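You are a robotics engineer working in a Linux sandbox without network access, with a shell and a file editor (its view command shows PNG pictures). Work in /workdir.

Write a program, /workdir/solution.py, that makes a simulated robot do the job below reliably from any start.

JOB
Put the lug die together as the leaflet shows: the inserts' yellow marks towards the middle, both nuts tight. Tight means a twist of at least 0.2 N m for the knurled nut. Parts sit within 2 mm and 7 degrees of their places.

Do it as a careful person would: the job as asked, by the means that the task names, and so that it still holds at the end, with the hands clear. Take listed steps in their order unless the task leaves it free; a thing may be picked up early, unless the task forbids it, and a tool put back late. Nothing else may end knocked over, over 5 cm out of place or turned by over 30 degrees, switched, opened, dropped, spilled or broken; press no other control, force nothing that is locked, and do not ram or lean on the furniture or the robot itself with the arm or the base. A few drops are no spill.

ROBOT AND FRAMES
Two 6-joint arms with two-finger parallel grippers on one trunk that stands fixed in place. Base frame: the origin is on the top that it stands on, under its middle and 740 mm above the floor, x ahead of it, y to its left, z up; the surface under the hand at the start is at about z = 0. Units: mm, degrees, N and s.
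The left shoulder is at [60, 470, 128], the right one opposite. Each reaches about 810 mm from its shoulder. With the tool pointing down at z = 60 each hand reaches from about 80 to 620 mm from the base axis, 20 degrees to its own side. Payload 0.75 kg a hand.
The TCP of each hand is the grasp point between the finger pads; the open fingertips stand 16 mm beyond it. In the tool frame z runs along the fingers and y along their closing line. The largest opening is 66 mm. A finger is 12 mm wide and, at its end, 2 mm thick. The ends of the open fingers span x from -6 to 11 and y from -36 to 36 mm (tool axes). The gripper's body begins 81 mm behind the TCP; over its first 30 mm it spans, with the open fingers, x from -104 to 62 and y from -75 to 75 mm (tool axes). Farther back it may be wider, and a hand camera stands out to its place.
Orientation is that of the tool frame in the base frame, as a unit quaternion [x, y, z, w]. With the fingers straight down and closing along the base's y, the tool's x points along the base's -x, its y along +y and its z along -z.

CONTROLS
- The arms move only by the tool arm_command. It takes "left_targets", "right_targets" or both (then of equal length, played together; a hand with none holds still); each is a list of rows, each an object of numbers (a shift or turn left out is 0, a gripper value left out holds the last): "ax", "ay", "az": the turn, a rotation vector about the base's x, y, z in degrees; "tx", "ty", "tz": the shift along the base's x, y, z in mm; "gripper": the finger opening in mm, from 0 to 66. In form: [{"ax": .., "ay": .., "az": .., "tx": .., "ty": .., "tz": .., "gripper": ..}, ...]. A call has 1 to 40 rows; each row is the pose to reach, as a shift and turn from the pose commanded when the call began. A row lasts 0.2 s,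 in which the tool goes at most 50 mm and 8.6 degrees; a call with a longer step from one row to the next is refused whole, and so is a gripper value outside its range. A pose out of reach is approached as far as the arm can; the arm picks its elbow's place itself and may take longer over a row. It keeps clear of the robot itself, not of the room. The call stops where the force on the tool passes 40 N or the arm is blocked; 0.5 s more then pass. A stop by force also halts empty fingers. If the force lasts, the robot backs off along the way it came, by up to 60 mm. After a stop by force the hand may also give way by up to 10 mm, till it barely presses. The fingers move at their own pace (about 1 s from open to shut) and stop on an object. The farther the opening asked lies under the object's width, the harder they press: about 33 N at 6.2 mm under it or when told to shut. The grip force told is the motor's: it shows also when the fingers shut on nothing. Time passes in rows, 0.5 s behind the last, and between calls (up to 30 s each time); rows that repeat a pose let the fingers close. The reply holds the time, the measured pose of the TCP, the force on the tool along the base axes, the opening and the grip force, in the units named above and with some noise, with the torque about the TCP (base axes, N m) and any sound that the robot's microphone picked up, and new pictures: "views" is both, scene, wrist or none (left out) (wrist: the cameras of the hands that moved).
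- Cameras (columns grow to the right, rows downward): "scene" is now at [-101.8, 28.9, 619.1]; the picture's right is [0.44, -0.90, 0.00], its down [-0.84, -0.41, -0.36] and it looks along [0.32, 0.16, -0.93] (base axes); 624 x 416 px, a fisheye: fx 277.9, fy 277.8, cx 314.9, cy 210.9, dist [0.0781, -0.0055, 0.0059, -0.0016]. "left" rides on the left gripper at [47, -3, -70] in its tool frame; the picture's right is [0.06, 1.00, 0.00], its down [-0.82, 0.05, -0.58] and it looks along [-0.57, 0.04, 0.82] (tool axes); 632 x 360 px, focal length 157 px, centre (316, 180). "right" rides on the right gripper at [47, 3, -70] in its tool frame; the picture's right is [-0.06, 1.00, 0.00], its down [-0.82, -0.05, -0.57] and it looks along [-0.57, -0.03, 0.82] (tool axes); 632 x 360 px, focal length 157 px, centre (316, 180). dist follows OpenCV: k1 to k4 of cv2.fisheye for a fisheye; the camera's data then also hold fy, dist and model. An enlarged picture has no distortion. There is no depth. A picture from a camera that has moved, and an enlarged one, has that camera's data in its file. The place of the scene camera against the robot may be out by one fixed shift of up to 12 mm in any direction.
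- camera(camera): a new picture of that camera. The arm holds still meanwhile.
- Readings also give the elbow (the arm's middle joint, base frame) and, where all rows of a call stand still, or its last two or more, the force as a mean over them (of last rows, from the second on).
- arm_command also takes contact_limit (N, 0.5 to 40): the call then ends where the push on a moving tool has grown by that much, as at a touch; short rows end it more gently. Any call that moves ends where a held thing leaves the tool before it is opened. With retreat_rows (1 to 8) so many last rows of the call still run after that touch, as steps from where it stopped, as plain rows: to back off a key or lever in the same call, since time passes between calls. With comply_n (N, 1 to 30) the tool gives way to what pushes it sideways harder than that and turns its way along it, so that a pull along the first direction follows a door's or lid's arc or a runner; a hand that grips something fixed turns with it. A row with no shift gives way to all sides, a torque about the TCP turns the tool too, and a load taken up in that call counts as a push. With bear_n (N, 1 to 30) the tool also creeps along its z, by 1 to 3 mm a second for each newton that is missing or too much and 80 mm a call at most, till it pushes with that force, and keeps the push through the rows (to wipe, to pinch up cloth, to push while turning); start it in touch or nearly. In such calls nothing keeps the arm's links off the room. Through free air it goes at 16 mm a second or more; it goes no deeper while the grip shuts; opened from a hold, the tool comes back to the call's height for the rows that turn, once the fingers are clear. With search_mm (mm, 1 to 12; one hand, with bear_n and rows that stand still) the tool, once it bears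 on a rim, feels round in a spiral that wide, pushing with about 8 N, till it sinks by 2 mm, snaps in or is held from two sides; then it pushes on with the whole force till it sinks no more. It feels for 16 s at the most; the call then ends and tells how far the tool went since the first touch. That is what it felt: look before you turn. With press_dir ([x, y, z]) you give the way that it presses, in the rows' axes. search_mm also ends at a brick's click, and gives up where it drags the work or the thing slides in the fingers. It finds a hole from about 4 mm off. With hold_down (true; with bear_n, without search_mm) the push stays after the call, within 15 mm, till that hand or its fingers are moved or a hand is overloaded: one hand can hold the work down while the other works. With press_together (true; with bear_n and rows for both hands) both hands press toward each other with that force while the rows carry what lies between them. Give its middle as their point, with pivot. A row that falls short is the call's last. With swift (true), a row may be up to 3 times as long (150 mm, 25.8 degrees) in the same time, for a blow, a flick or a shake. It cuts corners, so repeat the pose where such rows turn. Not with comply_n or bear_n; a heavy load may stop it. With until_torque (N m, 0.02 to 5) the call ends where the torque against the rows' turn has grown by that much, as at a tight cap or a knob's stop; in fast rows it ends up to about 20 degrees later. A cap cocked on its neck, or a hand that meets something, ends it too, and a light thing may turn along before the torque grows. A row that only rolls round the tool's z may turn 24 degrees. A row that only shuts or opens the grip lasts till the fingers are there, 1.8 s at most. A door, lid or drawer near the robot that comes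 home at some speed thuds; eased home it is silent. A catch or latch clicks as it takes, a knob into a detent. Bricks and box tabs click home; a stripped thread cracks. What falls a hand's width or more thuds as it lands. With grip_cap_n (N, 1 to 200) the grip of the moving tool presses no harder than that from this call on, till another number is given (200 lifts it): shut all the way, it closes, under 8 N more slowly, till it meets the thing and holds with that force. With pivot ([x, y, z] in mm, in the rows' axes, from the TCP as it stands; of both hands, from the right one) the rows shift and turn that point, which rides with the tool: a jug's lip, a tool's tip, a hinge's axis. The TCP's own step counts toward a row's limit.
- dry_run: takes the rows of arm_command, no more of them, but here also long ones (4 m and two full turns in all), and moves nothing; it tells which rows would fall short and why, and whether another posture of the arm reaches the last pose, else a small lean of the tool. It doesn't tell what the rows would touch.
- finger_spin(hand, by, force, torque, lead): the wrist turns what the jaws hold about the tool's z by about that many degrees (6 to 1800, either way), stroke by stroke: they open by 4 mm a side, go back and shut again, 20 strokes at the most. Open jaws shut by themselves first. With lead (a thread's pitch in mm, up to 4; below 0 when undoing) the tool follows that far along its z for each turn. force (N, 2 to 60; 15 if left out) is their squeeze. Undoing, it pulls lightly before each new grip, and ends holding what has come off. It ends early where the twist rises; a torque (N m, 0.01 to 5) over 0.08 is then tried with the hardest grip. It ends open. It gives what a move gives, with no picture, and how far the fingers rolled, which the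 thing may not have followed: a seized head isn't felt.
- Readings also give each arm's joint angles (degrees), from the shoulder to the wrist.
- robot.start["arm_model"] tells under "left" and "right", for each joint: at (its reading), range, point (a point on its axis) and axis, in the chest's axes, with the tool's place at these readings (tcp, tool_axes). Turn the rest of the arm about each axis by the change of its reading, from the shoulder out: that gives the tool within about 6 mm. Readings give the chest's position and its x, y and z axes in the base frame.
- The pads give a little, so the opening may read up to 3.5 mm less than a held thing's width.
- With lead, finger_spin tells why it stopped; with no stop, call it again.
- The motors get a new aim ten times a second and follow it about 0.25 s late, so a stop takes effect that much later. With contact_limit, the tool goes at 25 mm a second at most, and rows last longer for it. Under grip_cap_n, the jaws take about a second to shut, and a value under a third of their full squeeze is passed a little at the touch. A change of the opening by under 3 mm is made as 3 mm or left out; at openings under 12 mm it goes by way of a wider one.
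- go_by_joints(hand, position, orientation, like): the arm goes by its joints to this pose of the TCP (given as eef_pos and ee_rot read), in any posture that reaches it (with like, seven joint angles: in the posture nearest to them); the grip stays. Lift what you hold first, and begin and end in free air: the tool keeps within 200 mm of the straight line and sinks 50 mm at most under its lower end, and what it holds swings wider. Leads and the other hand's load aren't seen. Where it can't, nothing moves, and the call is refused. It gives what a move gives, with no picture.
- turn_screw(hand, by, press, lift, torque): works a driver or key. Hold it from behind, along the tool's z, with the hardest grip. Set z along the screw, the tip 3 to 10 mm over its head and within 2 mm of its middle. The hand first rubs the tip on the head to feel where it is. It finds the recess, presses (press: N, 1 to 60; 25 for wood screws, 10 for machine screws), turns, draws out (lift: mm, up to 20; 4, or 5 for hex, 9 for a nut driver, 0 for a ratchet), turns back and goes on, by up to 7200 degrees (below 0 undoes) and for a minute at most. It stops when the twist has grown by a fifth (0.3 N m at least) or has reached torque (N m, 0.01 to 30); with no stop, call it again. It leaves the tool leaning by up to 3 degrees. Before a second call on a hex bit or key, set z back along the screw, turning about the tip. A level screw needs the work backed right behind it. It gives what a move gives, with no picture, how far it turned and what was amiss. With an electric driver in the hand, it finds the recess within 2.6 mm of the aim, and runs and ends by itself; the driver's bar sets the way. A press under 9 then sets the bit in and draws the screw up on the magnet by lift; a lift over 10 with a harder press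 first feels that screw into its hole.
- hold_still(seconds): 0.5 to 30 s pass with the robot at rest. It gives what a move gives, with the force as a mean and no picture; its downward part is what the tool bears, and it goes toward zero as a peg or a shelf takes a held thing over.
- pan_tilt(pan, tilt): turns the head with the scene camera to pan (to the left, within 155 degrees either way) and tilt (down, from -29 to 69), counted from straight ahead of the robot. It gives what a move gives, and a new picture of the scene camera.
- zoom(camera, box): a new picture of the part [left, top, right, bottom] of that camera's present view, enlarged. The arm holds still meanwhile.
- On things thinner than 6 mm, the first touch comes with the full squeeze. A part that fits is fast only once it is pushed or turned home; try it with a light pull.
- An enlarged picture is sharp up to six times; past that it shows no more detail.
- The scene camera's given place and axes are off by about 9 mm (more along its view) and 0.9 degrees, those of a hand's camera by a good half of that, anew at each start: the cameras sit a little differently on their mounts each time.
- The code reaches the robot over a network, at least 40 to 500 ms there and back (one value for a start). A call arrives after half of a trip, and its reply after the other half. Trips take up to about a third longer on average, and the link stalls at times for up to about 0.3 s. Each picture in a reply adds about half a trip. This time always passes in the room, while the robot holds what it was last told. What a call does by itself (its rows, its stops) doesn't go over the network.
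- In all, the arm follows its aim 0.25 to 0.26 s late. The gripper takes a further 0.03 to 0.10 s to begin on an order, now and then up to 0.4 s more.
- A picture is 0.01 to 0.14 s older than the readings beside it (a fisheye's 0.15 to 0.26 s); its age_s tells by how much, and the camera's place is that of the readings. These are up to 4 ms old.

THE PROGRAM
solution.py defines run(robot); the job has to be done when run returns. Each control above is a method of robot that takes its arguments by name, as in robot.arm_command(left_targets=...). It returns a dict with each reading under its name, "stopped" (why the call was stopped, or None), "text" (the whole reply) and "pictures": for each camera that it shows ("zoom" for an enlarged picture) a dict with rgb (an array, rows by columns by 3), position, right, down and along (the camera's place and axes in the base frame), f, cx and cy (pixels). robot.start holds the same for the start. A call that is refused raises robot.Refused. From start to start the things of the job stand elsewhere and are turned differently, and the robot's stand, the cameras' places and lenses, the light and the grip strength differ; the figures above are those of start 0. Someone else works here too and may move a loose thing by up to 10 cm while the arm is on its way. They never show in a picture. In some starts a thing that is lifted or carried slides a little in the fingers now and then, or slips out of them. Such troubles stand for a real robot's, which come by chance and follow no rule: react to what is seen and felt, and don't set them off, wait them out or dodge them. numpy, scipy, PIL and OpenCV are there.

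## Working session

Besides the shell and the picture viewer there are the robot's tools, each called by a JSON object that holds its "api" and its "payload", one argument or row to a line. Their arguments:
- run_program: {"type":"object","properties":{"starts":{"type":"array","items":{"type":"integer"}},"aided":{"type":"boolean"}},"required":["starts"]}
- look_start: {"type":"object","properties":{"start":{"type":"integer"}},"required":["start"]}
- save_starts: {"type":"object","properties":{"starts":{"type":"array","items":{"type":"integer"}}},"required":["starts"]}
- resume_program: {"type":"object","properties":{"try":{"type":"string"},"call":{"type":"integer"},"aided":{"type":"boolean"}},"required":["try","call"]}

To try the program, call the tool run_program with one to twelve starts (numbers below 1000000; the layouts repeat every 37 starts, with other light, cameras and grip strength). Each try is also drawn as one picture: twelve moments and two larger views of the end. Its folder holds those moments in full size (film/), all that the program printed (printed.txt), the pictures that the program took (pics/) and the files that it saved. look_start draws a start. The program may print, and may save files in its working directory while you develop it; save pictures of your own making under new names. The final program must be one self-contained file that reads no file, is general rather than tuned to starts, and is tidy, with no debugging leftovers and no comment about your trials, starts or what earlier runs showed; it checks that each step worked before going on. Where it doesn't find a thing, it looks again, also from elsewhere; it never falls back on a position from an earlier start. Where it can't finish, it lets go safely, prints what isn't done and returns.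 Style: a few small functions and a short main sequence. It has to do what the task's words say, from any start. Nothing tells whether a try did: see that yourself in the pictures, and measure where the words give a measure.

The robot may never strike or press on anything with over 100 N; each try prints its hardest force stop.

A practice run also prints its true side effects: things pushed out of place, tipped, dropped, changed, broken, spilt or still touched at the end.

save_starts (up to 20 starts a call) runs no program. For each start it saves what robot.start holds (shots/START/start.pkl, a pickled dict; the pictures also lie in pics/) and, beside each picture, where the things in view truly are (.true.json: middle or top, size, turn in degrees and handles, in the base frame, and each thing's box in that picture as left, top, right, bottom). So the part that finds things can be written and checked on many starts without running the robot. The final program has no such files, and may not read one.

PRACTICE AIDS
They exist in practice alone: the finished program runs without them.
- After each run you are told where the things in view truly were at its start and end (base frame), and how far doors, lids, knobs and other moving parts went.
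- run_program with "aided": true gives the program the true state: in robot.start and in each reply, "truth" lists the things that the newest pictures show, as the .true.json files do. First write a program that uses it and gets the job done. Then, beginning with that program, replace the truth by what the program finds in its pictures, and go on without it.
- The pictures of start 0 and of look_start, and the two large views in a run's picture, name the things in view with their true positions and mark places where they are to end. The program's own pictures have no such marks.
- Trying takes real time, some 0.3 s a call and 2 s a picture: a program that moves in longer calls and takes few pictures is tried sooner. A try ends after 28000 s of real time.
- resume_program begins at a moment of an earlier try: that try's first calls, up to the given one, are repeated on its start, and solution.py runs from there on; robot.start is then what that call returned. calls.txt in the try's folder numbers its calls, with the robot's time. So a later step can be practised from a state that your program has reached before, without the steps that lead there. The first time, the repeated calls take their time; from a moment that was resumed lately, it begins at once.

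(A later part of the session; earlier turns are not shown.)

```bash
cd /workdir && cat src/c_vision.py
```

```text
# ---------------------------------------------------------------- fitting shapes to pictures

def camera_pose(picture):
    pose = frame(picture['position'])
    u, _, v = np.linalg.svd(np.c_[picture['right'], picture['down'], picture['along']])
    pose[:3, :3] = u @ v
    return pose


class View:
    """A pinhole picture, its camera's pose, and the (shape, pose) pairs that may block the sight."""

    def __init__(self, picture, pose, blockers=()):
        self.rgb, self.f, self.pose, self.blockers = picture['rgb'], picture['f'], pose, list(blockers)
        self.centre = np.array([picture['cx'], picture['cy']]) - .5
        self.gradients = {}

    def project(self, points):
        local = apply(inv(self.pose), points)
        return local[..., :2] / np.maximum(local[..., 2:], 1e-3) * self.f + self.centre

    def ray(self, pixel):
        ray = self.pose[:3, :3] @ np.r_[(pixel - self.centre) / self.f, 1]
        return ray / norm(ray)

    def ground(self, pixel, z):
        ray = self.ray(pixel)
        return self.pose[:3, 3] + ray * (z - self.pose[2, 3]) / ray[2]

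    def contrast(self, pixels, normals, blur):
        """Edge strength across each normal, at a row of pixels for each."""
        if blur not in self.gradients:
            image = cv2.GaussianBlur(np.log(self.rgb.astype('f4') + 30), (0, 0), blur)
            self.gradients[blur] = [cv2.Sobel(image, cv2.CV_32F, *d, scale=5 * blur) for d in ((1, 0), (0, 1))]
        gx, gy = (cv2.remap(g, pixels.astype('f4'), None, cv2.INTER_LINEAR) for g in self.gradients[blur])
        nx, ny = normals.T.astype('f4')[..., None, None]
        return np.maximum(norm(gx * nx + gy * ny, axis=2) - .7 * norm(gx * ny - gy * nx, axis=2), 0)

    def visible(self, shape, pose):
        """The shape's edge points that show, with their pixels and the edges' normals there."""
        eye = self.pose[:3, 3]
        edges = shape.outline(apply(inv(pose), eye))
        pixels = self.project(apply(pose, edges[:, :3]))
        keep = ((pixels > 3) & (pixels < np.array(self.rgb.shape[1::-1]) - 4)).all(1)
        for other, place in [(shape, pose), *self.blockers]:
            keep[keep] = ~other.hides(apply(inv(place) @ pose, edges[keep, :3]), apply(inv(place), eye))
        edges, pixels = edges[keep], pixels[keep]
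        along = self.project(apply(pose, edges[:, :3] + .1 * edges[:, 3:])) - pixels
        return edges[:, :3], pixels, along[:, ::-1] * (1, -1) / (norm(along, axis=1, keepdims=True) + 1e-9)

    def nearest_edges(self, pixels, normals, reach):
        """For each pixel, the offset along its normal to an edge of the picture, and a weight."""
        t = np.linspace(-reach, reach, 2 * int(min(reach * 1.5, 20)) + 1)
        g = self.contrast(pixels[:, None] + t[:, None] * normals[:, None], normals, 1.0 if reach < 7 else 1.5)
        peak = (g[:, 1:-1] >= g[:, :-2]) & (g[:, 1:-1] > g[:, 2:])
        k = np.argmax(peak * g[:, 1:-1] / (g[:, 1:-1] + 2.5) * np.exp(-1.5 * (t[1:-1] / reach) ** 2), 1)
        i = np.arange(len(k))
        a, b, c = g[i, k], g[i, k + 1], g[i, k + 2]
        offset = t[k + 1] + (t[1] - t[0]) * np.clip((a - c) / np.minimum(2 * (a - 2 * b + c), -1e-6), -.5, .5)
        return offset, peak[i, k] * np.clip((b - .4) / 2, 0, 1)

    def sweep(self, shape, pose, reach, yaws=(0,)):
        """Slides the shape over the picture by up to reach mm; gives the pose that meets most edges."""
        eye = self.pose[:3, 3]
        span = reach * self.f / apply(inv(self.pose), pose[:3, 3])[2]
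        blur = max(1.5, round(span / 16))
        slides = np.array(list(product(np.arange(-span, span + .1, blur), repeat=2)))
        slides = slides[norm(slides, axis=1) <= span]
        best, found = -1, pose
        for yaw in yaws:
            _, pixels, normals = self.visible(shape, pose @ at(yaw=yaw))
            if len(pixels) < 5:
                continue
            thin = slice(None, None, max(1, len(pixels) // 150))
            g = self.contrast(pixels[thin, None] + slides, normals[thin], blur)
            score = (g / (g + 2.5)).mean(0) * (1 - .15 * (norm(slides, axis=1) / span) ** 2)
            if score.max() > best:
                middle = pixels.mean(0)
                swing = np.degrees(np.cross(self.ray(middle), self.ray(middle + slides[score.argmax()])))
                best, found = score.max(), frame(eye, swing) @ frame(-eye) @ pose @ at(yaw=yaw)
        return found

    def fit(self, shape, prior, sigma, reach=0, yaws=(0,)):
        """The shape's pose near a prior (sigma: its doubt in the shape's axes), and the share of edges met."""
        pose = self.sweep(shape, prior, reach, yaws) if reach else prior
        belief = np.diag(1 / np.square(sigma))
        grain = max(1, self.f / norm(pose[:3, 3] - self.pose[:3, 3]) / 4.5)
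        for span in np.array([12, 8, 6, 4, 3, 3]) * grain:
            points, pixels, normals = self.visible(shape, pose)
            if len(points) < 5:
                return prior, 0.0
            offset, weight = self.nearest_edges(pixels, normals, span)
            slope = np.stack([((self.project(apply(pose @ twist(d * .01), points)) - pixels) * normals).sum(1) * 100
                              for d in np.eye(6)], 1)
            pull, step = belief @ untwist(inv(pose) @ prior), np.zeros(6)
            for scale in (span / 2, span / 3, span / 4, span / 4):
                w = weight / (1 + ((offset - slope @ step) / max(scale, .8 * grain)) ** 2) / max(2.5, span / 2 / grain) ** 2
                step = np.linalg.solve(slope.T @ (slope * w[:, None]) + belief, slope.T @ (w * offset) + pull)
            pose = pose @ twist(step)
        return pose, np.mean(weight * (np.abs(offset - slope @ step) < 1.5 * grain))

    def find(self, shape, prior, sigma, reach, enough):
        """Fits from guesses scattered round the prior until enough of the edges are met."""
        scatter, best = np.random.default_rng(0), (prior, 0.0)
        for attempt in range(12):
            guess = prior @ twist(scatter.normal(size=6) * sigma * .5 * (attempt > 0))
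            pose, _ = self.fit(shape, guess, sigma, reach, np.linspace(-.6, .6, 3) * sigma[5])
            best = max(best, self.fit(shape, pose, sigma, 3), key=lambda fit: fit[1])
            if best[1] > enough:
                break
        return best


# ---------------------------------------------------------------- mapping the table with the head camera

MAP_SCALE, MAP_FAR, MAP_NEAR, MAP_SIDE = 1.5, 660, -120, 500
ON_MAT = (20, 20, .05, .02, .02, 10)


def fisheye_pixel(picture, point):
    local = apply(inv(camera_pose(picture)), point)
    angle = np.arctan2(norm(local[:2]), local[2])
    angle *= 1 + sum(k * angle ** (2 * i + 2) for i, k in enumerate(picture['dist']))
    return np.array([picture['cx'], picture['cy']]) + picture['f'] * angle * local[:2] / norm(local[:2])


def photograph_table(robot):
    """Enlarged pictures of the head camera, joined into one that looks straight down."""
    whole = robot.pan_tilt(pan=0, tilt=64)['pictures']['scene']
    tiles = []
    for x, y in product((20, 230, 480), (-340, -110, 110, 350)):
        u, v = fisheye_pixel(whole, (x, y, 0)).astype(int).tolist()
        tiles.append(robot.zoom(camera='scene', box=[u - 53, v - 53, u + 53, v + 53])['pictures']['zoom'])
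    return join_tiles(tiles)


def join_tiles(tiles):
    x, y, z = tiles[0]['position']
    rgb = np.zeros((int((MAP_FAR - MAP_NEAR) * MAP_SCALE), int(2 * MAP_SIDE * MAP_SCALE), 3), 'u1')
    view = View(dict(rgb=rgb, f=z * MAP_SCALE, cx=(MAP_SIDE - y) * MAP_SCALE, cy=(MAP_FAR - x) * MAP_SCALE),
                at(x, y, z, 90) @ DOWN)
    square = corners(0, 300, 300, 250)
    for tile in tiles:
        source = View(tile, camera_pose(tile))
        warp = cv2.getPerspectiveTransform(source.project(square).astype('f4'), view.project(square).astype('f4'))
        cv2.warpPerspective(tile['rgb'], warp, rgb.shape[1::-1], rgb, cv2.INTER_LINEAR, cv2.BORDER_TRANSPARENT)
    return view


def warmth_of(view):
    """Log of red over blue, counted from the mat's."""
    logs = np.log(cv2.GaussianBlur(view.rgb.astype('f4'), (0, 0), 1) + 8)
    warmth = logs[..., 0] - logs[..., 2]
    return (warmth - np.median(warmth[::8, ::8])) * view.rgb.any(2)


def blank(warmth, view, shape, pose, margin=2):
    hull = cv2.convexHull(view.project(apply(pose, shape.points())).astype('i4'))
    cv2.fillConvexPoly(warmth, hull, 0)
    cv2.polylines(warmth, [hull], True, 0, int(2 * margin * MAP_SCALE))


def find_leaflet(view, warmth):
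    """The pose of the leaflet's foot: the near side of the one patch that is wider than any part."""
    wide = cv2.morphologyEx((warmth > .3).astype('u1'), cv2.MORPH_OPEN, np.ones((160, 160), 'u1'))
    wide[view.project((200, 0, 0))[1].astype(int):] = 0
    hull = cv2.approxPolyDP(cv2.convexHull(cv2.findNonZero(wide)), 8, True)[:, 0] if wide.any() else []
    points = [view.ground(pixel, 0) for pixel in hull]
    sides = [sorted((points[i - 1], b), key=lambda p: p[1]) for i, b in enumerate(points) if norm(points[i - 1] - b) > 300]
    if not sides:
        raise Trouble('the leaflet is not in sight')
    a, b = min(sides, key=lambda side: side[0][0] + side[1][0])
    guess = at(*(a + b) / 2, np.degrees(np.arctan2(a[0] - b[0], b[1] - a[1])))
    return level(view.fit(LEAFLET_RIM, guess, (20, 60, .05, .02, .02, 5), 70, range(-4, 5, 2))[0])


def likely_places(view, warmth, kind):
    """Poses, best first, at which a patch of the kind's size and colour shows."""
    length, width, z = kind.face
    shrink = int(np.clip(width / 8, 1, 4))
    scale = view.f / (view.pose[2, 3] - z) / shrink
    patch = cv2.resize(((warmth > kind.tone[0]) & (warmth < kind.tone[1])).astype('f4'), None,
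                       fx=1 / shrink, fy=1 / shrink, interpolation=cv2.INTER_AREA)
    half = int((np.hypot(length, width) / 2 + 6 + length / 25) * scale)
    v, u = np.mgrid[-half:half + 1, -half:half + 1] / scale
    yaws = [0] if kind.turns is ROUND else range(0, 180, 6)
    scores = []
    for a in np.radians(yaws):
        out = np.hypot(u, v) - width / 2 if kind.turns is ROUND else np.maximum(
            np.abs(v * np.cos(a) + u * np.sin(a)) - length / 2, np.abs(u * np.cos(a) - v * np.sin(a)) - width / 2)
        inside, around = out < 0, np.abs(out - 3.5 - length / 25) < 2
        scores.append(cv2.filter2D(patch, -1, (inside / inside.sum() - around / around.sum()).astype('f4')))
    best, which = np.max(scores, 0), np.argmax(scores, 0)
    for _ in range(kind.count + 4):
        _, score, _, (u, v) = cv2.minMaxLoc(best)
        if score < .5:
            return
        yield at(*view.ground((np.array([u, v]) + .5) * shrink - .5, z)[:2], 0, yaws[which[v, u]]), score
        cv2.circle(best, (u, v), int(max(width, 14) * .8 * scale), 0, -1)


def find_parts(view, warmth, name, count):
    """Up to count parts of this kind; what is found is blanked out of the warmth picture."""
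    kind, fits, found = KINDS[name], [], []
    yaws = (0,) if kind.turns is ROUND else (-4, -2, 0, 2, 4)
    for guess, score in likely_places(view, warmth, kind):
        for flip in (0, 180) if kind.turns is ONE_WAY else (0,):
            pose, met = view.fit(kind.shape, guess @ at(yaw=flip), ON_MAT, 3 + kind.face[0] / 10, yaws)
            fits.append((score + met, met, level(pose)))
    fits.sort(key=lambda fit: -fit[0])
    for total, met, pose in fits:
        apart = all(norm(pose[:3, 3] - thing.pose[:3, 3]) > max(kind.face[1], 10) for thing in found)
        if total > 1.42 and met > .55 and apart and len(found) < count:
            found.append(Thing(name, pose))
            blank(warmth, view, found[-1].shape, pose)
    return found


def head_camera_error(view, things):
    """The correction that puts the large parts flat on the mat and the pole's foot at the origin."""
    large = [thing for thing in things if thing.kind.face[0] >= 100]
    spots = np.array([view.fit(thing.kind.shape, thing.pose, (20, 20, 20, 1, 1, 5))[0][:3, 3] for thing in large])
    rows = np.r_[np.c_[spots[:, :2], np.ones(len(spots))], np.diag([80, 80, .1])]
    slope_x, slope_y, height = np.linalg.lstsq(rows, np.r_[spots[:, 2], 0, 0, 0], rcond=None)[0]
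    flatten = frame((0, 0, -height), np.degrees([-slope_y, slope_x, 0]))
    foot, met = view.fit(POLE_FOOT, inv(flatten), ON_MAT, 30)
    return frame(-apply(flatten, foot[:3, 3]) * (1, 1, 0) * (met > .4)) @ flatten


def follow_die(view, warmth, die):
    """Finds the partly built die again, near where it was."""
    for reach, yaws in ((4, (0,)), (110, range(-24, 25, 4))):
        pose, _ = view.fit(die.shape, die.pose, ON_MAT, reach, yaws)
        pose, met = view.fit(die.shape, pose, ON_MAT, 8, (-2, 0, 2))
        if met > .5:
            die.place = level(pose)
            blank(warmth, view, die.shape, die.pose)
            return die
    raise Trouble('the die is not in sight')


def read_table(view, die=None, taken=()):
    """The leaflet's pose and the things on the mat; taken names the parts that are no longer there."""
    warmth = warmth_of(view)
    leaflet = find_leaflet(view, warmth)
    wall = cv2.morphologyEx((warmth > .3).astype('u1'), cv2.MORPH_OPEN, np.ones((1, 400), 'u1'))
    warmth[wall > 0] = 0
    blank(warmth, view, LEAFLET, leaflet, 6)
    for shape in ROBOT:
        blank(warmth, view, shape, at(), 4)
    things = [follow_die(view, warmth, die)] if die else []
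    for name, kind in KINDS.items():
        count = kind.count - [*taken, die and die.name].count(name)
        if kind.face and count > 0:
            things += find_parts(view, warmth, name, count)
    return leaflet, things
```

```bash
cd /workdir && cat src/d_arm.py
```

```text
# ---------------------------------------------------------------- an arm

JOINTS = [0, 1, 3, 4, 5, 6]
PLAY = np.array([.09, .85, .33, .06, .14, .08])   # how far a joint's aim must lead before the joint slides
SAG = np.array([0, -1.5, -.38, 0, 0, 0])          # aim less reading, at rest
ERROR_DOUBT = np.array([3] * 6 + [4] * 3 + [.6] * 3 + [8, 8, .5])
ROW = ('tx', 'ty', 'tz', 'ax', 'ay', 'az')
CRUISE = 115                                      # height that clears everything on the mat


class Arm:
    """Kinematics with fitted errors (joint offsets, camera mount, foot), and moves that allow for friction."""

    def __init__(self, robot, side):
        self.robot, self.side, self.sign = robot, side, 1 if side == 'left' else -1
        model, chest = robot.start['arm_model'][side], np.array(robot.start['chest position'])
        self.zero, self.limits, self.axes = (np.array(model[key])[JOINTS] for key in ('at', 'range', 'axis'))
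        self.axes /= norm(self.axes, axis=1, keepdims=True)
        self.pivots = np.array(model['point'])[JOINTS] + chest
        self.home = frame(model['tcp'] + chest, Rotation.from_matrix(np.array(model['tool_axes']).T).as_rotvec(degrees=True))
        self.error, self.load, self.q = np.zeros(15), None, self.zero
        self.read(robot.start)
        self.mount = inv(self.links(self.q)[-1]) @ camera_pose(robot.start['pictures'][side])

    def links(self, q):
        """The motion of each link from the model's posture, and last the tool's pose as it is read."""
        out = [np.eye(4)]
        for axis, pivot, angle in zip(self.axes, self.pivots, q - self.zero):
            turn = frame(turn=axis * angle)
            turn[:3, 3] = pivot - turn[:3, :3] @ pivot
            out.append(out[-1] @ turn)
        return out[1:] + [out[-1] @ self.home]

    def solve(self, pose, q):
        for _ in range(25):
            *links, tool = self.links(q)
            axes = np.array([link[:3, :3] @ axis for link, axis in zip(links, self.axes)])
            levers = tool[:3, 3] - [apply(link, pivot) for link, pivot in zip(links, self.pivots)]
            step = np.linalg.solve(np.r_[np.radians(np.cross(axes, levers)).T, axes.T], between(tool, pose))
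            q = q + step * min(1, 25 / (np.abs(step).max() + 1e-9))
            if np.abs(step).max() < .02:
                return q
        raise Trouble('a pose is out of reach')

    def tool(self, q=None, error=None):
        """The true pose of the tool at these joint readings."""
        q, error = self.q if q is None else q, self.error if error is None else error
        return frame(error[12:]) @ self.links(q + error[:6])[-1]

    def eye(self, q, error=None):
        error = self.error if error is None else error
        return self.tool(q, error) @ self.mount @ twist(error[6:12])

    def stretch(self, pose):
        """From the shoulder to the wrist."""
        return apply(pose, (0, 0, -200)) - self.error[12:] - self.pivots[1]

    def joints(self, pose, near=None):
        """The readings at which the tool truly has this pose."""
        if near is None:
            x, y, _ = self.stretch(pose)
            bearing, yaw = np.degrees(np.arctan2([y, -pose[0, 1]], [x, pose[1, 1]]))
            near = np.array([-self.sign * bearing, 15, 80, 0, 85, self.sign * ((yaw - bearing + 180) % 360 - 180)])
        return self.solve(frame(-self.error[12:]) @ pose, near + self.error[:6]) - self.error[:6]

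    def elbow_room(self, q):
        """How much farther the back of the upper arm may lean towards the left wall."""
        bearing, lean = np.radians(q[:2] * (-self.sign, 1))
        return LEFT_WALL - 36 - self.pivots[1, 1] - 300 * np.sin(lean) * np.sin(bearing)

    def slack(self, pose):
        """By how much the pose is within reach and the joints' ranges; negative if it is not."""
        spare = 601 - norm(self.stretch(pose))
        if spare < 0:
            return spare
        try:
            q = self.joints(pose)
        except Trouble:
            return -1
        return min(spare, (q - self.limits[:, 0]).min() - 7, (self.limits[:, 1] - q).min() - 7, q[4] - 15, self.elbow_room(q))

    def body(self, gap=None):
        """The hand with what it holds, in the tool frame."""
        hand = PALM + fingers(self.gap if gap is None else gap)
        return hand + self.load[0].kind.shape.moved(self.load[1]) if self.load else hand

    def read(self, reply):
        turn = Rotation.from_quat(reply[self.side + '_ee_rot']).as_rotvec(degrees=True)
        self.q = self.solve(frame(reply[self.side + '_eef_pos'], turn), np.array(reply[self.side + '_joint angles'])[JOINTS])
        self.gap, self.aim = reply[self.side + '_finger_gap'], self.q + SAG
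        self.torque = abs(reply[self.side + '_torque'][2])

    def grips(self, part):
        return abs(self.gap + .8 - part.kind.width) < 2.7

    def send(self, aims, touching=False, **row):
        """Plays joint aims. A touching move keeps its shortfall as a push; a free one counts it as sag."""
        while aims:
            start = self.links(self.aim)[-1]
            steps = [between(start, self.links(aim)[-1]) for aim in aims[:40]]
            count = next((k for k, step in enumerate(steps) if norm(step[3:]) > 110), len(steps))
            rows = [dict(zip(ROW, step.tolist()), **row) for step in steps[:count]]
            reply = self.robot.arm_command(**{self.side + '_targets': rows})
            self.read(reply)
            if reply['stopped']:
                self.aim = self.q
                raise Trouble(f"the {self.side} arm was stopped: {reply['stopped']}")
            if touching or aims[count:]:
                self.aim = aims[count - 1]
            aims = aims[count:]

    def follow(self, path, touching=False, **row):
        """Moves through joint postures, leading each joint by its play and relaxing it at the end."""
        aims, last = [self.aim], self.q
        for q in path:
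            aim = q + SAG + PLAY * np.clip((q - last) / .05, -1, 1)
            change = between(self.links(aims[-1])[-1], self.links(aim)[-1])
            swing = max(norm(change[:3]) / 36, norm(change[3:]) / 7, np.abs(aim - aims[-1]).max() / 7.5,
                        np.abs(aim - aims[-1])[:3].max() / (2.2 if self.load else 3.5))
            aims += list(np.linspace(aims[-1], aim, int(swing) + 2)[1:])
            last = q
        self.send(aims[1:] + [aims[-1], last + SAG], touching, **row)

    def straight(self, start, end, q):
        change = between(start, end)
        path = [q]
        for share in np.linspace(0, 1, int(norm(change[:3]) / 15) + 2)[1:]:
            path.append(self.joints(shifted(start, change * share), path[-1]))
        return path[1:]

    def move(self, goal, touching=False, **row):
        self.follow(self.straight(self.tool(), goal, self.q), touching, **row)

    def nudge(self, *steps):
        """Shifts and turns the aim a little, with no allowance for friction."""
        start = self.tool(self.aim)
        self.send([self.joints(shifted(start, np.r_[step, 0, 0, 0][:6]), self.aim) for step in (*steps, steps[-1])], True)

    def miss(self, goal):
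        """Where the load, or the fingertips, are against the goal."""
        point = self.load[1][:3, 3] if self.load else (PAD, 0, TIP)
        return apply(self.tool(), point) - apply(goal, point)

    def sink(self, goal, floor=0, gate=0):
        """Steers down to floor mm over the goal, slowly through gate, or until held up; gives the height."""
        asked, trail = 0, []
        while True:
            *off, height = self.miss(goal)
            over = height - gate
            stall = asked - min((then for then, was in trail if was - height < 1), default=asked)
            if height < floor + .5 or stall >= (4 if over < 3 else 12):
                return height
            trail.append((asked, height))
            step = min(np.clip(over / 2.2, 1, 8) if over > -2 else 4, max(1, height - floor))
            turn = between(self.tool(), goal)[3:]
            aside = -.55 * beyond(np.array(off), .5 * (over < -2))
            self.nudge(np.r_[aside, -step, .5 * beyond(turn[:2], .8), .5 * beyond(turn[2:], .2)])
            asked += step

    def wiggle(self, radius):
        """Leads the hand round a small circle; tells whether it has sunk."""
        height, angles = self.tool()[2, 3], np.radians(range(0, 541, 45))
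        radii = radius * np.minimum(1, np.minimum(angles, angles[::-1]) / (np.pi / 2))
        self.nudge(*np.c_[radii * np.cos(angles), radii * np.sin(angles), 0 * angles])
        return self.tool()[2, 3] < height - 1.8

    def grip(self, gap):
        aim = self.aim
        self.send([aim] * 3, True, gripper=float(gap))

    def roll(self, end, pace=23, **limit):
        """Turns the last joint alone to this angle; tells whether the turn was stopped."""
        turn = self.links(self.aim)[5][:3, :3] @ self.axes[5] * (end - self.q[5])
        shares = np.linspace(0, 1, int(norm(turn) / pace) + 2)[1:]
        rows = [dict(zip(ROW[3:], (turn * share).tolist())) for share in [*shares, 1]]
        aim, reply = self.aim, self.robot.arm_command(**{self.side + '_targets': rows}, **limit)
        self.read(reply)
        if not reply['stopped']:
            self.aim[:5] = aim[:5]
        return reply['stopped']

    def drawn_in(self, pose, reach):
        """The pose, shifted towards or away from the shoulder as far as reach and the wall demand."""
        x, y, z = self.stretch(pose)
        outward = np.array([x, y, 0]) / np.hypot(x, y)
        pose = frame(outward * min(0, np.sqrt(reach ** 2 - z ** 2) - np.hypot(x, y))) @ pose
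        while self.elbow_room(self.joints(pose)) < 0:
            pose = frame(outward * 5) @ pose
        return pose

    def lift(self, height):
        self.move(self.drawn_in(raised(self.tool(), height), 600))

    def aloft(self, pose):
        lowest = apply(pose, self.load[1][:3, 3] if self.load else (0, 0, TIP))[2]
        return self.drawn_in(raised(pose, max(0, CRUISE - lowest)), 555 if self.load else 585)

    def travel(self, goal, fixtures, **row):
        """Up, across and down to the goal; across by way of an open place if the fixtures are in the way."""
        self.move(self.aloft(self.tool()))
        start, end = self.q, self.joints(self.aloft(goal))
        hub = self.joints(at(260, 220 * self.sign, 170) @ DOWN)[:5]

        def path(*stops):
            postures = np.vstack([np.linspace(a, b, 9)[1:] for a, b in zip([start, *stops], stops)])
            return [self.joints(self.aloft(self.tool(q)), q) for q in postures]

        def room(postures):
            return min(8, *(self.body(66).distance(apply(inv(self.tool(q)), fixtures)) for q in postures))

        route = path(end)
        if room(route) < 8:
            route = max(route, path(np.r_[hub, start[5]], np.r_[hub, end[5]], end), key=room)
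        self.follow(route, **row)
        self.move(goal)

    def sight(self, q):
        """What the camera would show at these readings, with the hand and its load in the way."""
        blockers = [(fingers(self.gap, .6), self.tool(q))]
        if self.load:
            blockers.append((self.load[0].kind.shape, self.tool(q) @ self.load[1]))
        return View(self.robot.start['pictures'][self.side], self.eye(q), blockers)

    def look(self, points, margin):
        """A picture enlarged to the points and a margin in mm round them."""
        sight = self.sight(self.q)
        pixels = sight.project(points)
        size = np.array(sight.rgb.shape[1::-1])
        pad = margin * sight.f / np.median(apply(inv(sight.pose), points)[:, 2])
        low, high = np.clip(pixels.min(0) - pad, 0, size), np.clip(pixels.max(0) + pad, 0, size)
        half = size / 2 * np.clip(((high - low) / size).max(), 1 / 6, 1)
        middle = np.clip((low + high) / 2, half, size - half)
        box = np.r_[middle - half, middle + half].round().astype(int).tolist()
        picture = self.robot.zoom(camera=self.side, box=box)['pictures']['zoom']
        return View(picture, sight.pose, sight.blockers)

    def misfit(self, error, sightings, pose):
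        """How far the error model is from explaining (readings, pose in the camera) of one thing."""
        offs = [untwist(inv(pose) @ self.eye(q, error) @ seen) / (.25, .25, .35, .15, .15, .1) for q, seen in sightings]
        return np.r_[np.ravel(offs), error / ERROR_DOUBT]

    def learn(self, sightings, pose):
        self.error = least_squares(self.misfit, self.error, args=(sightings, pose), loss='soft_l1', f_scale=2).x

    def insight(self, q):
        """What a sighting from this posture tells about the errors, as an information matrix."""
        sightings = [(q, frame((0, 0, 190)))]
        pose = self.eye(q) @ sightings[0][1]
        slope = np.array([self.misfit(self.error + d * .01, sightings, pose)[:6] * 100 for d in np.eye(15)])
        return slope @ slope.T
```

```bash
cd /workdir && cat src/e_job.py
```

```text
# ---------------------------------------------------------------- the job

THREAD_START, NUT_SEATED = 76, 67   # heights of a nut's underside
TIGHT = .35                         # N m beyond the wrist's friction


@dataclass
class Seat:
    name: str
    place: np.ndarray     # in the base's frame
    gate: float           # height of the part's underside where it first meets the die
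    guide: 'Seat' = None  # the seat of the part that has the holes for it
    drop: float = 0       # from how far over its place it is let go; nought: when it rests
    part: Thing = None

    @property
    def rise(self):
        return self.gate - self.place[2, 3]


def leaflet_steps():
    ejector = Seat('ejector plate', at(z=BASE_TOP), 51)
    holder = Seat('holder plate', at(z=51), 86)
    runner = Seat('runner block', at(z=51 + POCKET), 65, holder)
    inserts = [Seat('insert', at(yaw=yaw) @ at(-26.5, 0, 51 + POCKET), 74, holder) for yaw in HALF_TURN]
    return [*[Seat('rail', at(63 * s, 0, BASE_TOP), 86) for s in BOTH], ejector,
            *[Seat('ejector pin', at(x, y, 20), 27, ejector, 2) for x, y in PIN_PLACES],
            *[Seat('spring', at(40.5 * s, 0, 27), 51, drop=16) for s in BOTH], holder, runner, *inserts,
            Seat('sprue cone', at(z=64), 74, runner, 2),
            *[Seat('core pin', insert.place @ at(0, 4.4, 4), 71, insert, 2) for insert in inserts],
            *[Seat('washer', at(63 * s, 0, 65), 86, drop=9) for s in BOTH],
            *[Seat('nut', at(63 * s, 0, THREAD_START), 86) for s in BOTH]]


LOOSE = (10, 10, 1.2, .3, .3, 5)
AWKWARD = 20   # the cost beyond which a pose is no good for fine work


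class Cell:
    """The robot and what it knows of the table."""

    def __init__(self, robot):
        self.robot, self.arms = robot, [Arm(robot, side) for side in ('left', 'right')]
        self.things, self.head_error, self.out = [], None, list(self.arms)
        self.standing = [shape.points() for shape in ROBOT]

    @property
    def fixtures(self):
        return np.vstack(self.standing)

    def named(self, name):
        stock = [guest for thing in self.things if thing.name in STOCK for guest in thing.guests]
        return [thing for thing in self.things + stock if thing.name == name]

    @property
    def base(self):
        return self.named('die base')[0]

    def obstacles(self, near, but=None):
        points = [apply(part.pose, part.kind.shape.points()) for thing in self.things
                  for part in [thing, *thing.guests] if part is not but]
        points = np.vstack([self.fixtures, *points])
        return points[norm(points[:, :2] - near[:2, 3], axis=1) < 260]

    def park(self, keep=None):
        for arm in self.out:
            if arm is not keep:
                arm.travel(at(330, 450 * arm.sign, 260) @ DOWN, self.fixtures)
        self.out = [keep] if keep else []

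    def survey(self):
        self.park()
        view = photograph_table(self.robot)
        if self.head_error is None:
            self.head_error = head_camera_error(view, read_table(view)[1])
        view.pose = self.head_error @ view.pose
        die = next((thing for thing in self.named('die base') if thing.guests), None)
        taken = (die.guests if die else []) + [arm.load[0] for arm in self.arms if arm.load]
        leaflet, things = read_table(view, die, [part.name for part in taken])
        for k, thing in enumerate(things):
            for known in self.named(thing.name) if thing.name in STOCK else ():
                known.place, things[k] = thing.place, known
        self.things = things
        self.standing = [shape.points() for shape in ROBOT + [
            LEAFLET.moved(leaflet), WALL.moved(at(leaflet[0, 3] + BEHIND_LEAFLET)), WALL.moved(at(300, LEFT_WALL, 0, 90))]]

    def calibrate(self, arm):
        """Fits the arm's errors to views of one large part from well spread postures."""
        self.park(arm)
        for thing in self.things:
            points = self.obstacles(thing.pose)
            poses = [at(*thing.pose[:2, 3], 30, yaw) @ frame(turn=lean) @ DOWN @ frame((5, 0, -125))
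                     for yaw in range(0, 360, 30) for lean in ((0, 0, 0), (28, 0, 0), (-28, 0, 0), (0, 28, 0), (0, -28, 0))]
            poses = [pose for pose in poses if min(arm.slack(pose), arm.slack(raised(pose, 30))) > 10
                     and arm.body(66).distance(apply(inv(pose), points)) > 22]
            if len(poses) > 15:
                break
        insights = [arm.insight(arm.joints(pose)) for pose in poses]
        known, sightings, misses = np.diag(1 / ERROR_DOUBT ** 2), [], 0
        while len(sightings) < 8 and misses < 4 and poses:
            first = not sightings
            k = np.argmax([arm.body(66).distance(apply(inv(pose), points)) - 100 * pose[2, 2] for pose in poses] if first
                          else [np.linalg.slogdet(known + insight)[1] for insight in insights])
            arm.travel(raised(poses.pop(k), 30 * first), self.fixtures, gripper=66)
            insight, reach = insights.pop(k), (45, 35, 25)[min(2, len(sightings))]
            view = arm.look(apply(thing.pose, thing.shape.points()), reach * .5)
            pose, met = view.find(thing.shape, thing.pose, (15, 15, 15, 4, 4, 6), reach, .8)
            misses = 0 if met > .7 else misses + 1
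            if not misses:
                known += insight
                sightings.append((arm.q, inv(view.pose) @ pose))
                arm.learn(sightings, thing.pose)
        if len(sightings) < 8 or arm.misfit(arm.error, sightings, thing.pose).std() > 2.5:
            arm.error = np.zeros(15)
            raise Trouble(f'the {arm.side} arm cannot be calibrated')

    # ------------------------------------------------------------ choosing how to take hold

    def best_turn(self, arm, part, pose, grasp, points):
        """The cost and pose of the best of the part's equal turns for handling it there."""
        body, options = PALM + fingers(opening(part.kind)), [(np.inf, pose)]
        for turn in part.kind.turns:
            tool = pose @ at(yaw=turn) @ grasp
            slack = min(arm.slack(tool), arm.slack(raised(tool, hover(part.kind))))
            if slack > 0:
                above = points[points[:, 2] > apply(tool, (PAD, 0, TIP))[2] - 1]
                room = body.distance(apply(inv(tool), above))
                if room > .3:
                    stretch = max(0, norm(arm.stretch(raised(tool, 40))) - 520)
                    cost = 14 / min(room, 12) + 20 / min(slack + 2, 30) + stretch ** 2 / 250 + abs(arm.joints(tool)[5]) / 300
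                    options.append((cost, pose @ at(yaw=turn)))
        return min(options, key=lambda option: option[0])

    def plan(self, part, pose):
        """The best (cost, arm, grasp, part's turned pose) for moving the part to pose."""
        here, there = self.obstacles(part.pose, part), self.obstacles(pose, part)
        best = (np.inf, None, None, None)
        for (lean, grasp), arm in product(grasps(part), self.arms):
            if abs(lean) / 5 + 3 < best[0]:
                cost, source = self.best_turn(arm, part, part.pose, grasp, here)
                more = self.best_turn(arm, part, pose, grasp, there)[0] if cost < best[0] else np.inf
                if more < AWKWARD and cost + more + abs(lean) / 5 < best[0]:
                    best = cost + more + abs(lean) / 5, arm, grasp, source
        return best

    def free_spots(self, part, onward=None):
        """Poses for the part on the mat between the arms, from which it can be brought to onward."""
        taken = np.zeros((1200, 1200), 'u1')
        for points in [apply(thing.pose, thing.shape.points()) for thing in self.things if thing is not part] + self.standing:
            hull = cv2.convexHull((points[:, :2] + 600).astype('i4'))
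            cv2.polylines(cv2.fillConvexPoly(taken, hull, 1), [hull], True, 1, 24)
        outline = part.kind.shape.points()
        places = sorted(product(range(70, 400, 15), range(-240, 241, 15)), key=lambda xy: np.hypot(xy[0] - 60, abs(xy[1]) + 470))
        for (x, y), yaw in product(places, (0,) if part.kind.turns is ROUND else (0, 90, 30, 120, 60, 150)):
            spot = at(x, y, 0, yaw)
            columns, rows, _ = (apply(spot, outline) + 600).astype(int).T
            if not taken[rows, columns].any() and (onward is None or self.plan(Thing(part.name, spot), onward)[1]):
                yield spot

    # ------------------------------------------------------------ looking

    def locate(self, arm, thing, near=None):
        """Looks at a thing on the mat (near: only round this point); gives its pose and the view."""
        points = apply(thing.pose, thing.shape.points())
        if near is not None:
            shown = apply(thing.pose, arm.sight(arm.q).visible(thing.shape, thing.pose)[0])
            order = np.argsort(norm(shown - near, axis=1))
            points = shown[order[:max(250, len(order) // 2)]] if len(shown) else points
        fits = []
        for reach, yaws, enough in ((5, (0,), .55), (20, range(-9, 10, 3), .42)):
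            view = arm.look(points, reach + 2)
            fits.append((*view.fit(thing.shape, thing.pose, LOOSE, reach, yaws), view))
            pose, met, view = max(fits, key=lambda fit: fit[1])
            if met > enough:
                thing.place = level(pose)
                return pose, view
        raise Trouble(f'the {thing.name} is not where it was')

    def locate_guest(self, view, host_pose, part, sigma):
        """Refines where a part sits in its host, in a view of the host."""
        others = sum((g.kind.shape.moved(g.place) for g in part.host.guests if g is not part), part.host.kind.shape)
        blockers, view.blockers = view.blockers, view.blockers + [(others, host_pose)]
        pose, met = view.fit(part.kind.shape, host_pose @ part.place, sigma)
        view.blockers = blockers
        return inv(host_pose) @ pose, met

    def check_hold(self, arm):
        """Looks at how the part lies in the fingers, allowing for it to have slid or swung."""
        part, held = arm.load
        if not arm.grips(part):
            raise Trouble(f'the {part.name} has slipped out')
        tool, pads = arm.tool(), at(PAD, 0, TIP - 4)
        view = arm.look(apply(tool @ held, part.kind.shape.points()), 6)
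        view.blockers = [(fingers(part.kind.width + 1.5, .4), tool)]
        fits = []
        for slide, swing in product((0, 2, 4, 6, 9, -2, -4), (0, 4, -4, 9, -9)):
            guess = tool @ pads @ frame(turn=(0, swing, 0)) @ inv(pads) @ held @ at(z=-slide)
            sigma = (1, .7, 1, .3, 2, .4) if slide or swing else (1, .7, .4, .3, 1, .4)
            pose, met = view.fit(part.kind.shape, guess, sigma)
            fits.append((met - .08 * bool(slide or swing) - .008 * (abs(slide) + abs(swing)), pose))
        arm.load = part, inv(tool) @ max(fits, key=lambda fit: fit[0])[1]

    # ------------------------------------------------------------ handling

    def pick(self, arm, part, grasp, source):
        self.park(arm)
        kind, turn = part.kind, inv(part.pose) @ source
        arm.travel(raised(source @ grasp, hover(kind)), self.fixtures, gripper=opening(kind))
        pose, view = self.locate(arm, part.host or part, part.pose[:3, 3] if part.host else None)
        if part.host:
            pose = pose @ self.locate_guest(view, pose, part, (.4, .4, .2, .4, .4, 1))[0]
        goal = pose @ turn @ grasp
        arm.move(raised(goal, hover(kind) - 6))
        if arm.sink(goal) > 4:
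            raise Trouble(f'the fingers do not get round the {part.name}')
        arm.grip(0)
        if not arm.grips(part):
            raise Trouble(f'the {part.name} was not gripped')
        x, _, z = apply(inv(arm.tool()), pose[:3, 3])
        lean = untwist(inv(arm.tool()) @ goal)[4]
        held = frame(turn=(0, lean, 0)) @ inv(grasp)
        held[:3, 3] = x, 0, z
        (part.host.guests if part.host else self.things).remove(part)
        arm.load, part.host = (part, held), None
        arm.lift(hover(kind))

    def viewpoint(self, arm, goal, seat):
        """A tool pose over the die from which enough of it shows past the held part."""
        base, points = self.base, self.obstacles(goal)
        poses = [raised(goal, seat.rise + 14)]
        high = raised(goal, max(100 - seat.gate, 14) + seat.rise)
        poses += [frame(goal[:3, :2] @ shift * (1, 1, 0)) @ high
                  for shift in ((-35, 0), (0, 60), (0, -60), (-70, 0), (0, 90), (0, -90))]
        poses = poses[:1] + [pose for pose in poses[1:]
                             if arm.slack(pose) > 0 and arm.body().distance(apply(inv(pose), points)) > 6]
        counts = [len(arm.sight(arm.joints(pose)).visible(base.shape, base.pose)[0]) for pose in poses]
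        return next(pose for pose, count in zip(poses, counts) if count >= min(250, .8 * max(counts)))

    def aim_at(self, arm, seat, turn):
        """Looks at the held part and the die; gives the tool's pose with the part in its seat."""
        arm.travel(self.viewpoint(arm, self.base.pose @ seat.place @ turn @ inv(arm.load[1]), seat), self.fixtures)
        self.check_hold(arm)
        pose, view = self.locate(arm, self.base, apply(self.base.pose, seat.place[:3, 3]))
        place = seat.place
        if seat.guide:
            guide = seat.guide.part
            guide.place = level(self.locate_guest(view, pose, guide, (.4, .4, .05, .05, .05, .5))[0], guide.place[2, 3])
            place = guide.place @ inv(seat.guide.place) @ place
        return pose @ place @ turn @ inv(arm.load[1])

    def put_in(self, arm, seat, turn):
        for _ in range(5):
            goal = self.aim_at(arm, seat, turn)
            arm.move(raised(goal, max(seat.rise + 12, arm.miss(goal)[2])))
            if work_in(arm, goal, seat):
                break
            arm.move(raised(goal, seat.rise + 14))
        else:
            raise Trouble(f'the {seat.name} does not go in')
        part = seat.part = arm.load[0]
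        part.host, part.place = self.base, seat.place
        self.base.guests.append(part)
        let_go(arm)

    def check_seat(self, arm, seat):
        pose, view = self.locate(arm, self.base, apply(self.base.pose, seat.place[:3, 3]))
        place, met = self.locate_guest(view, pose, seat.part, (1, 1, 1, 1, 1, 2))

    def put_down(self, arm, onward=None):
        """Sets the held part on the mat, where it can be picked up again."""
        part, held = arm.load
        for spot in self.free_spots(part, onward):
            cost, pose = self.best_turn(arm, part, spot, inv(held), self.obstacles(spot))
            if cost < AWKWARD:
                goal = pose @ inv(held)
                arm.travel(raised(goal, hover(part.kind)), self.fixtures)
                arm.sink(goal, -9, 4)
                part.place = level(arm.tool() @ held)
                self.things.append(part)
                return let_go(arm)
        raise Trouble(f'there is no place to set the {part.name} down')

    def fetch(self, name, pose):
        """Picks up the part that is easiest to bring to pose, if need be by way of the mat; gives the arm."""
        parts = sorted(self.named(name), key=lambda part: norm(part.pose[:3, 3] - pose[:3, 3]))
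        if not parts:
            raise Trouble(f'no {name} is in sight')
        (_, arm, *how), part = min(((self.plan(part, pose), part) for part in parts[:2]), key=lambda pair: pair[0][0])
        for spot in () if arm else self.free_spots(part, pose):
            _, arm, *how = self.plan(part, spot)
            if arm:
                break
        if not arm:
            raise Trouble(f'the {name} cannot be brought to the die')
        self.pick(arm, part, *how)
        return arm

    def fill(self, seat):
        pose = self.base.pose @ raised(seat.place, seat.drop)
        while not seat.part:
            arm = next((arm for arm in self.arms if arm.load), None) or self.fetch(seat.name, pose)
            self.park(arm)
            part, held = arm.load
            cost, target = self.best_turn(arm, part, pose, inv(held), self.obstacles(pose))
            if cost > AWKWARD + 10:
                self.put_down(arm, pose)
            else:
                self.put_in(arm, seat, inv(pose) @ target)
                self.check_seat(arm, seat)

    # ------------------------------------------------------------ tightening

    def free_arc(self, arm, nut, grip):
        """The longest run of the last joint's angles at which the open hand round the nut touches nothing."""
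        if norm(arm.stretch(raised(grip, 50))) > 600 or arm.elbow_room(arm.joints(raised(grip, 50))) < 0:
            return []
        q, points, hand = arm.joints(grip), self.obstacles(grip, nut), arm.body(opening(nut.kind))
        arcs = groupby(range(-160 * arm.sign, 161 * arm.sign, 10 * arm.sign),
                       lambda angle: hand.distance(apply(inv(arm.tool(np.r_[q[:5], angle])), points)) > 4)
        return max((list(arc)[::-1] for free, arc in arcs if free), key=len, default=[])

    def tighten(self, seat):
        """Runs the nut down in strokes until it takes the twist."""
        nut, over = seat.part, at(*seat.place[:2, 3], NUT_SEATED + 13.5) @ DOWN @ at(z=-TIP)
        arcs = {arm: self.free_arc(arm, nut, self.base.pose @ over) for arm in self.arms}
        arm = max(arcs, key=lambda arm: min(len(arcs[arm]), 25) * 20 - norm(arm.stretch(nut.pose @ DOWN)))
        if len(arcs[arm]) < 5:
            raise Trouble('there is no room to turn the nut')
        first, *_, last = arcs[arm]
        self.park(arm)
        arm.travel(raised(rolled(arm, self.base.pose @ over, first), 46), self.fixtures, gripper=opening(nut.kind))
        grip = rolled(arm, self.locate(arm, self.base, nut.pose[:3, 3])[0] @ over, first)
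        arm.move(raised(grip, 36))
        arm.sink(grip)
        friction = []
        for _ in range(4500 // abs(last - first)):
            for _ in range(3):
                if norm(arm.miss(grip)) > 1.2:
                    arm.move(grip)
            arm.grip(0)
            if not arm.grips(nut):
                raise Trouble('the nut was not gripped')
            arm.nudge((0, 0, -5))
            tight = stroke(arm, last, friction)
            arm.nudge((0, 0, 5))
            arm.grip(opening(nut.kind))
            if tight:
                break
            arm.roll(first)
        else:
            raise Trouble('the nut does not get tight')
        arm.lift(46)
        nut.place = seat.place = at(*seat.place[:2, 3], NUT_SEATED)
        self.check_seat(arm, seat)

    # ------------------------------------------------------------ troubles

    def recover(self):
        """Lifts the hands clear, notes what has slipped out of them, and maps the table anew."""
        for arm in self.out:
            if arm.load:
                arm.grip(0)
                arm.load = arm.load if arm.grips(arm.load[0]) else None
            if not arm.load:
                arm.grip(min(66, arm.gap + 10))
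            arm.lift(40)
        self.survey()

    def attempt(self, step, *details):
        for tries_left in (3, 2, 1, 0):
            try:
                if tries_left < 3:
                    self.recover()
                return step(*details)
            except (Trouble, self.robot.Refused):
                if not tries_left:
                    raise


def opening(kind):
    return min(66., max(13., kind.width + 10.))


def hover(kind):
    """How far the hand rises from a grip for the fingertips to be well over the part."""
    return kind.shape.points()[:, 2].max() - kind.tips + 24


def grasps(part):
    """The ways to hold a part, as (lean about the closing line, tool pose in the part's frame)."""
    for lean, spin in product((0, 15, -15, 30, -30), HALF_TURN if part.kind.turns is ONE_WAY else ONE_WAY):
        lift = 5.5 * abs(np.sin(np.radians(lean))) * (part.kind.tips > 0)
        yield lean, at(z=part.kind.tips + lift, yaw=spin) @ frame(turn=(0, lean, 0)) @ DOWN @ at(-PAD, 0, -TIP)


def work_in(arm, goal, seat):
    """Lowers the load into its seat, wiggling it where it is held up; tells whether it has got home."""
    for _ in range(4):
        if arm.sink(goal, seat.drop or -6, seat.rise) < max(3.5, seat.drop + 1):
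            return True
        if not any(map(arm.wiggle, (1.5, 2.5, 3.5))):
            break
    return False


def let_go(arm):
    """Opens the fingers and lifts them clear."""
    kind, arm.load = arm.load[0].kind, None
    arm.grip(opening(kind))
    arm.lift(hover(kind))


def rolled(arm, pose, angle):
    """The pose turned about its z so that the last joint stands at this angle."""
    return arm.tool(np.r_[arm.joints(pose)[:5], angle])


def stroke(arm, last, friction):
    """Turns the gripped nut on, in small steps once it bears; tells whether it is tight."""
    while abs(last - arm.q[5]) > 8:
        if not arm.roll(last, 12, until_torque=.12):
            friction.append(arm.torque)
            return False
        for step in range(10):
            if abs(last - arm.q[5]) < 8 or arm.roll(arm.q[5] - 5 * arm.sign):
                break
            twist_now = arm.torque - np.median(friction or [.1])
            if twist_now > TIGHT or step == 9 and twist_now > .25:
                return True
            if step > 2 and twist_now < .08:
                break
    return False


def run(robot):
    cell, seats = Cell(robot), leaflet_steps()
    cell.attempt(cell.survey)
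    for arm in cell.arms:
        cell.attempt(cell.calibrate, arm)
    for seat in seats:
        cell.attempt(cell.fill, seat)
    for seat in seats[-2:]:
        cell.attempt(cell.tighten, seat)
    cell.park()
```

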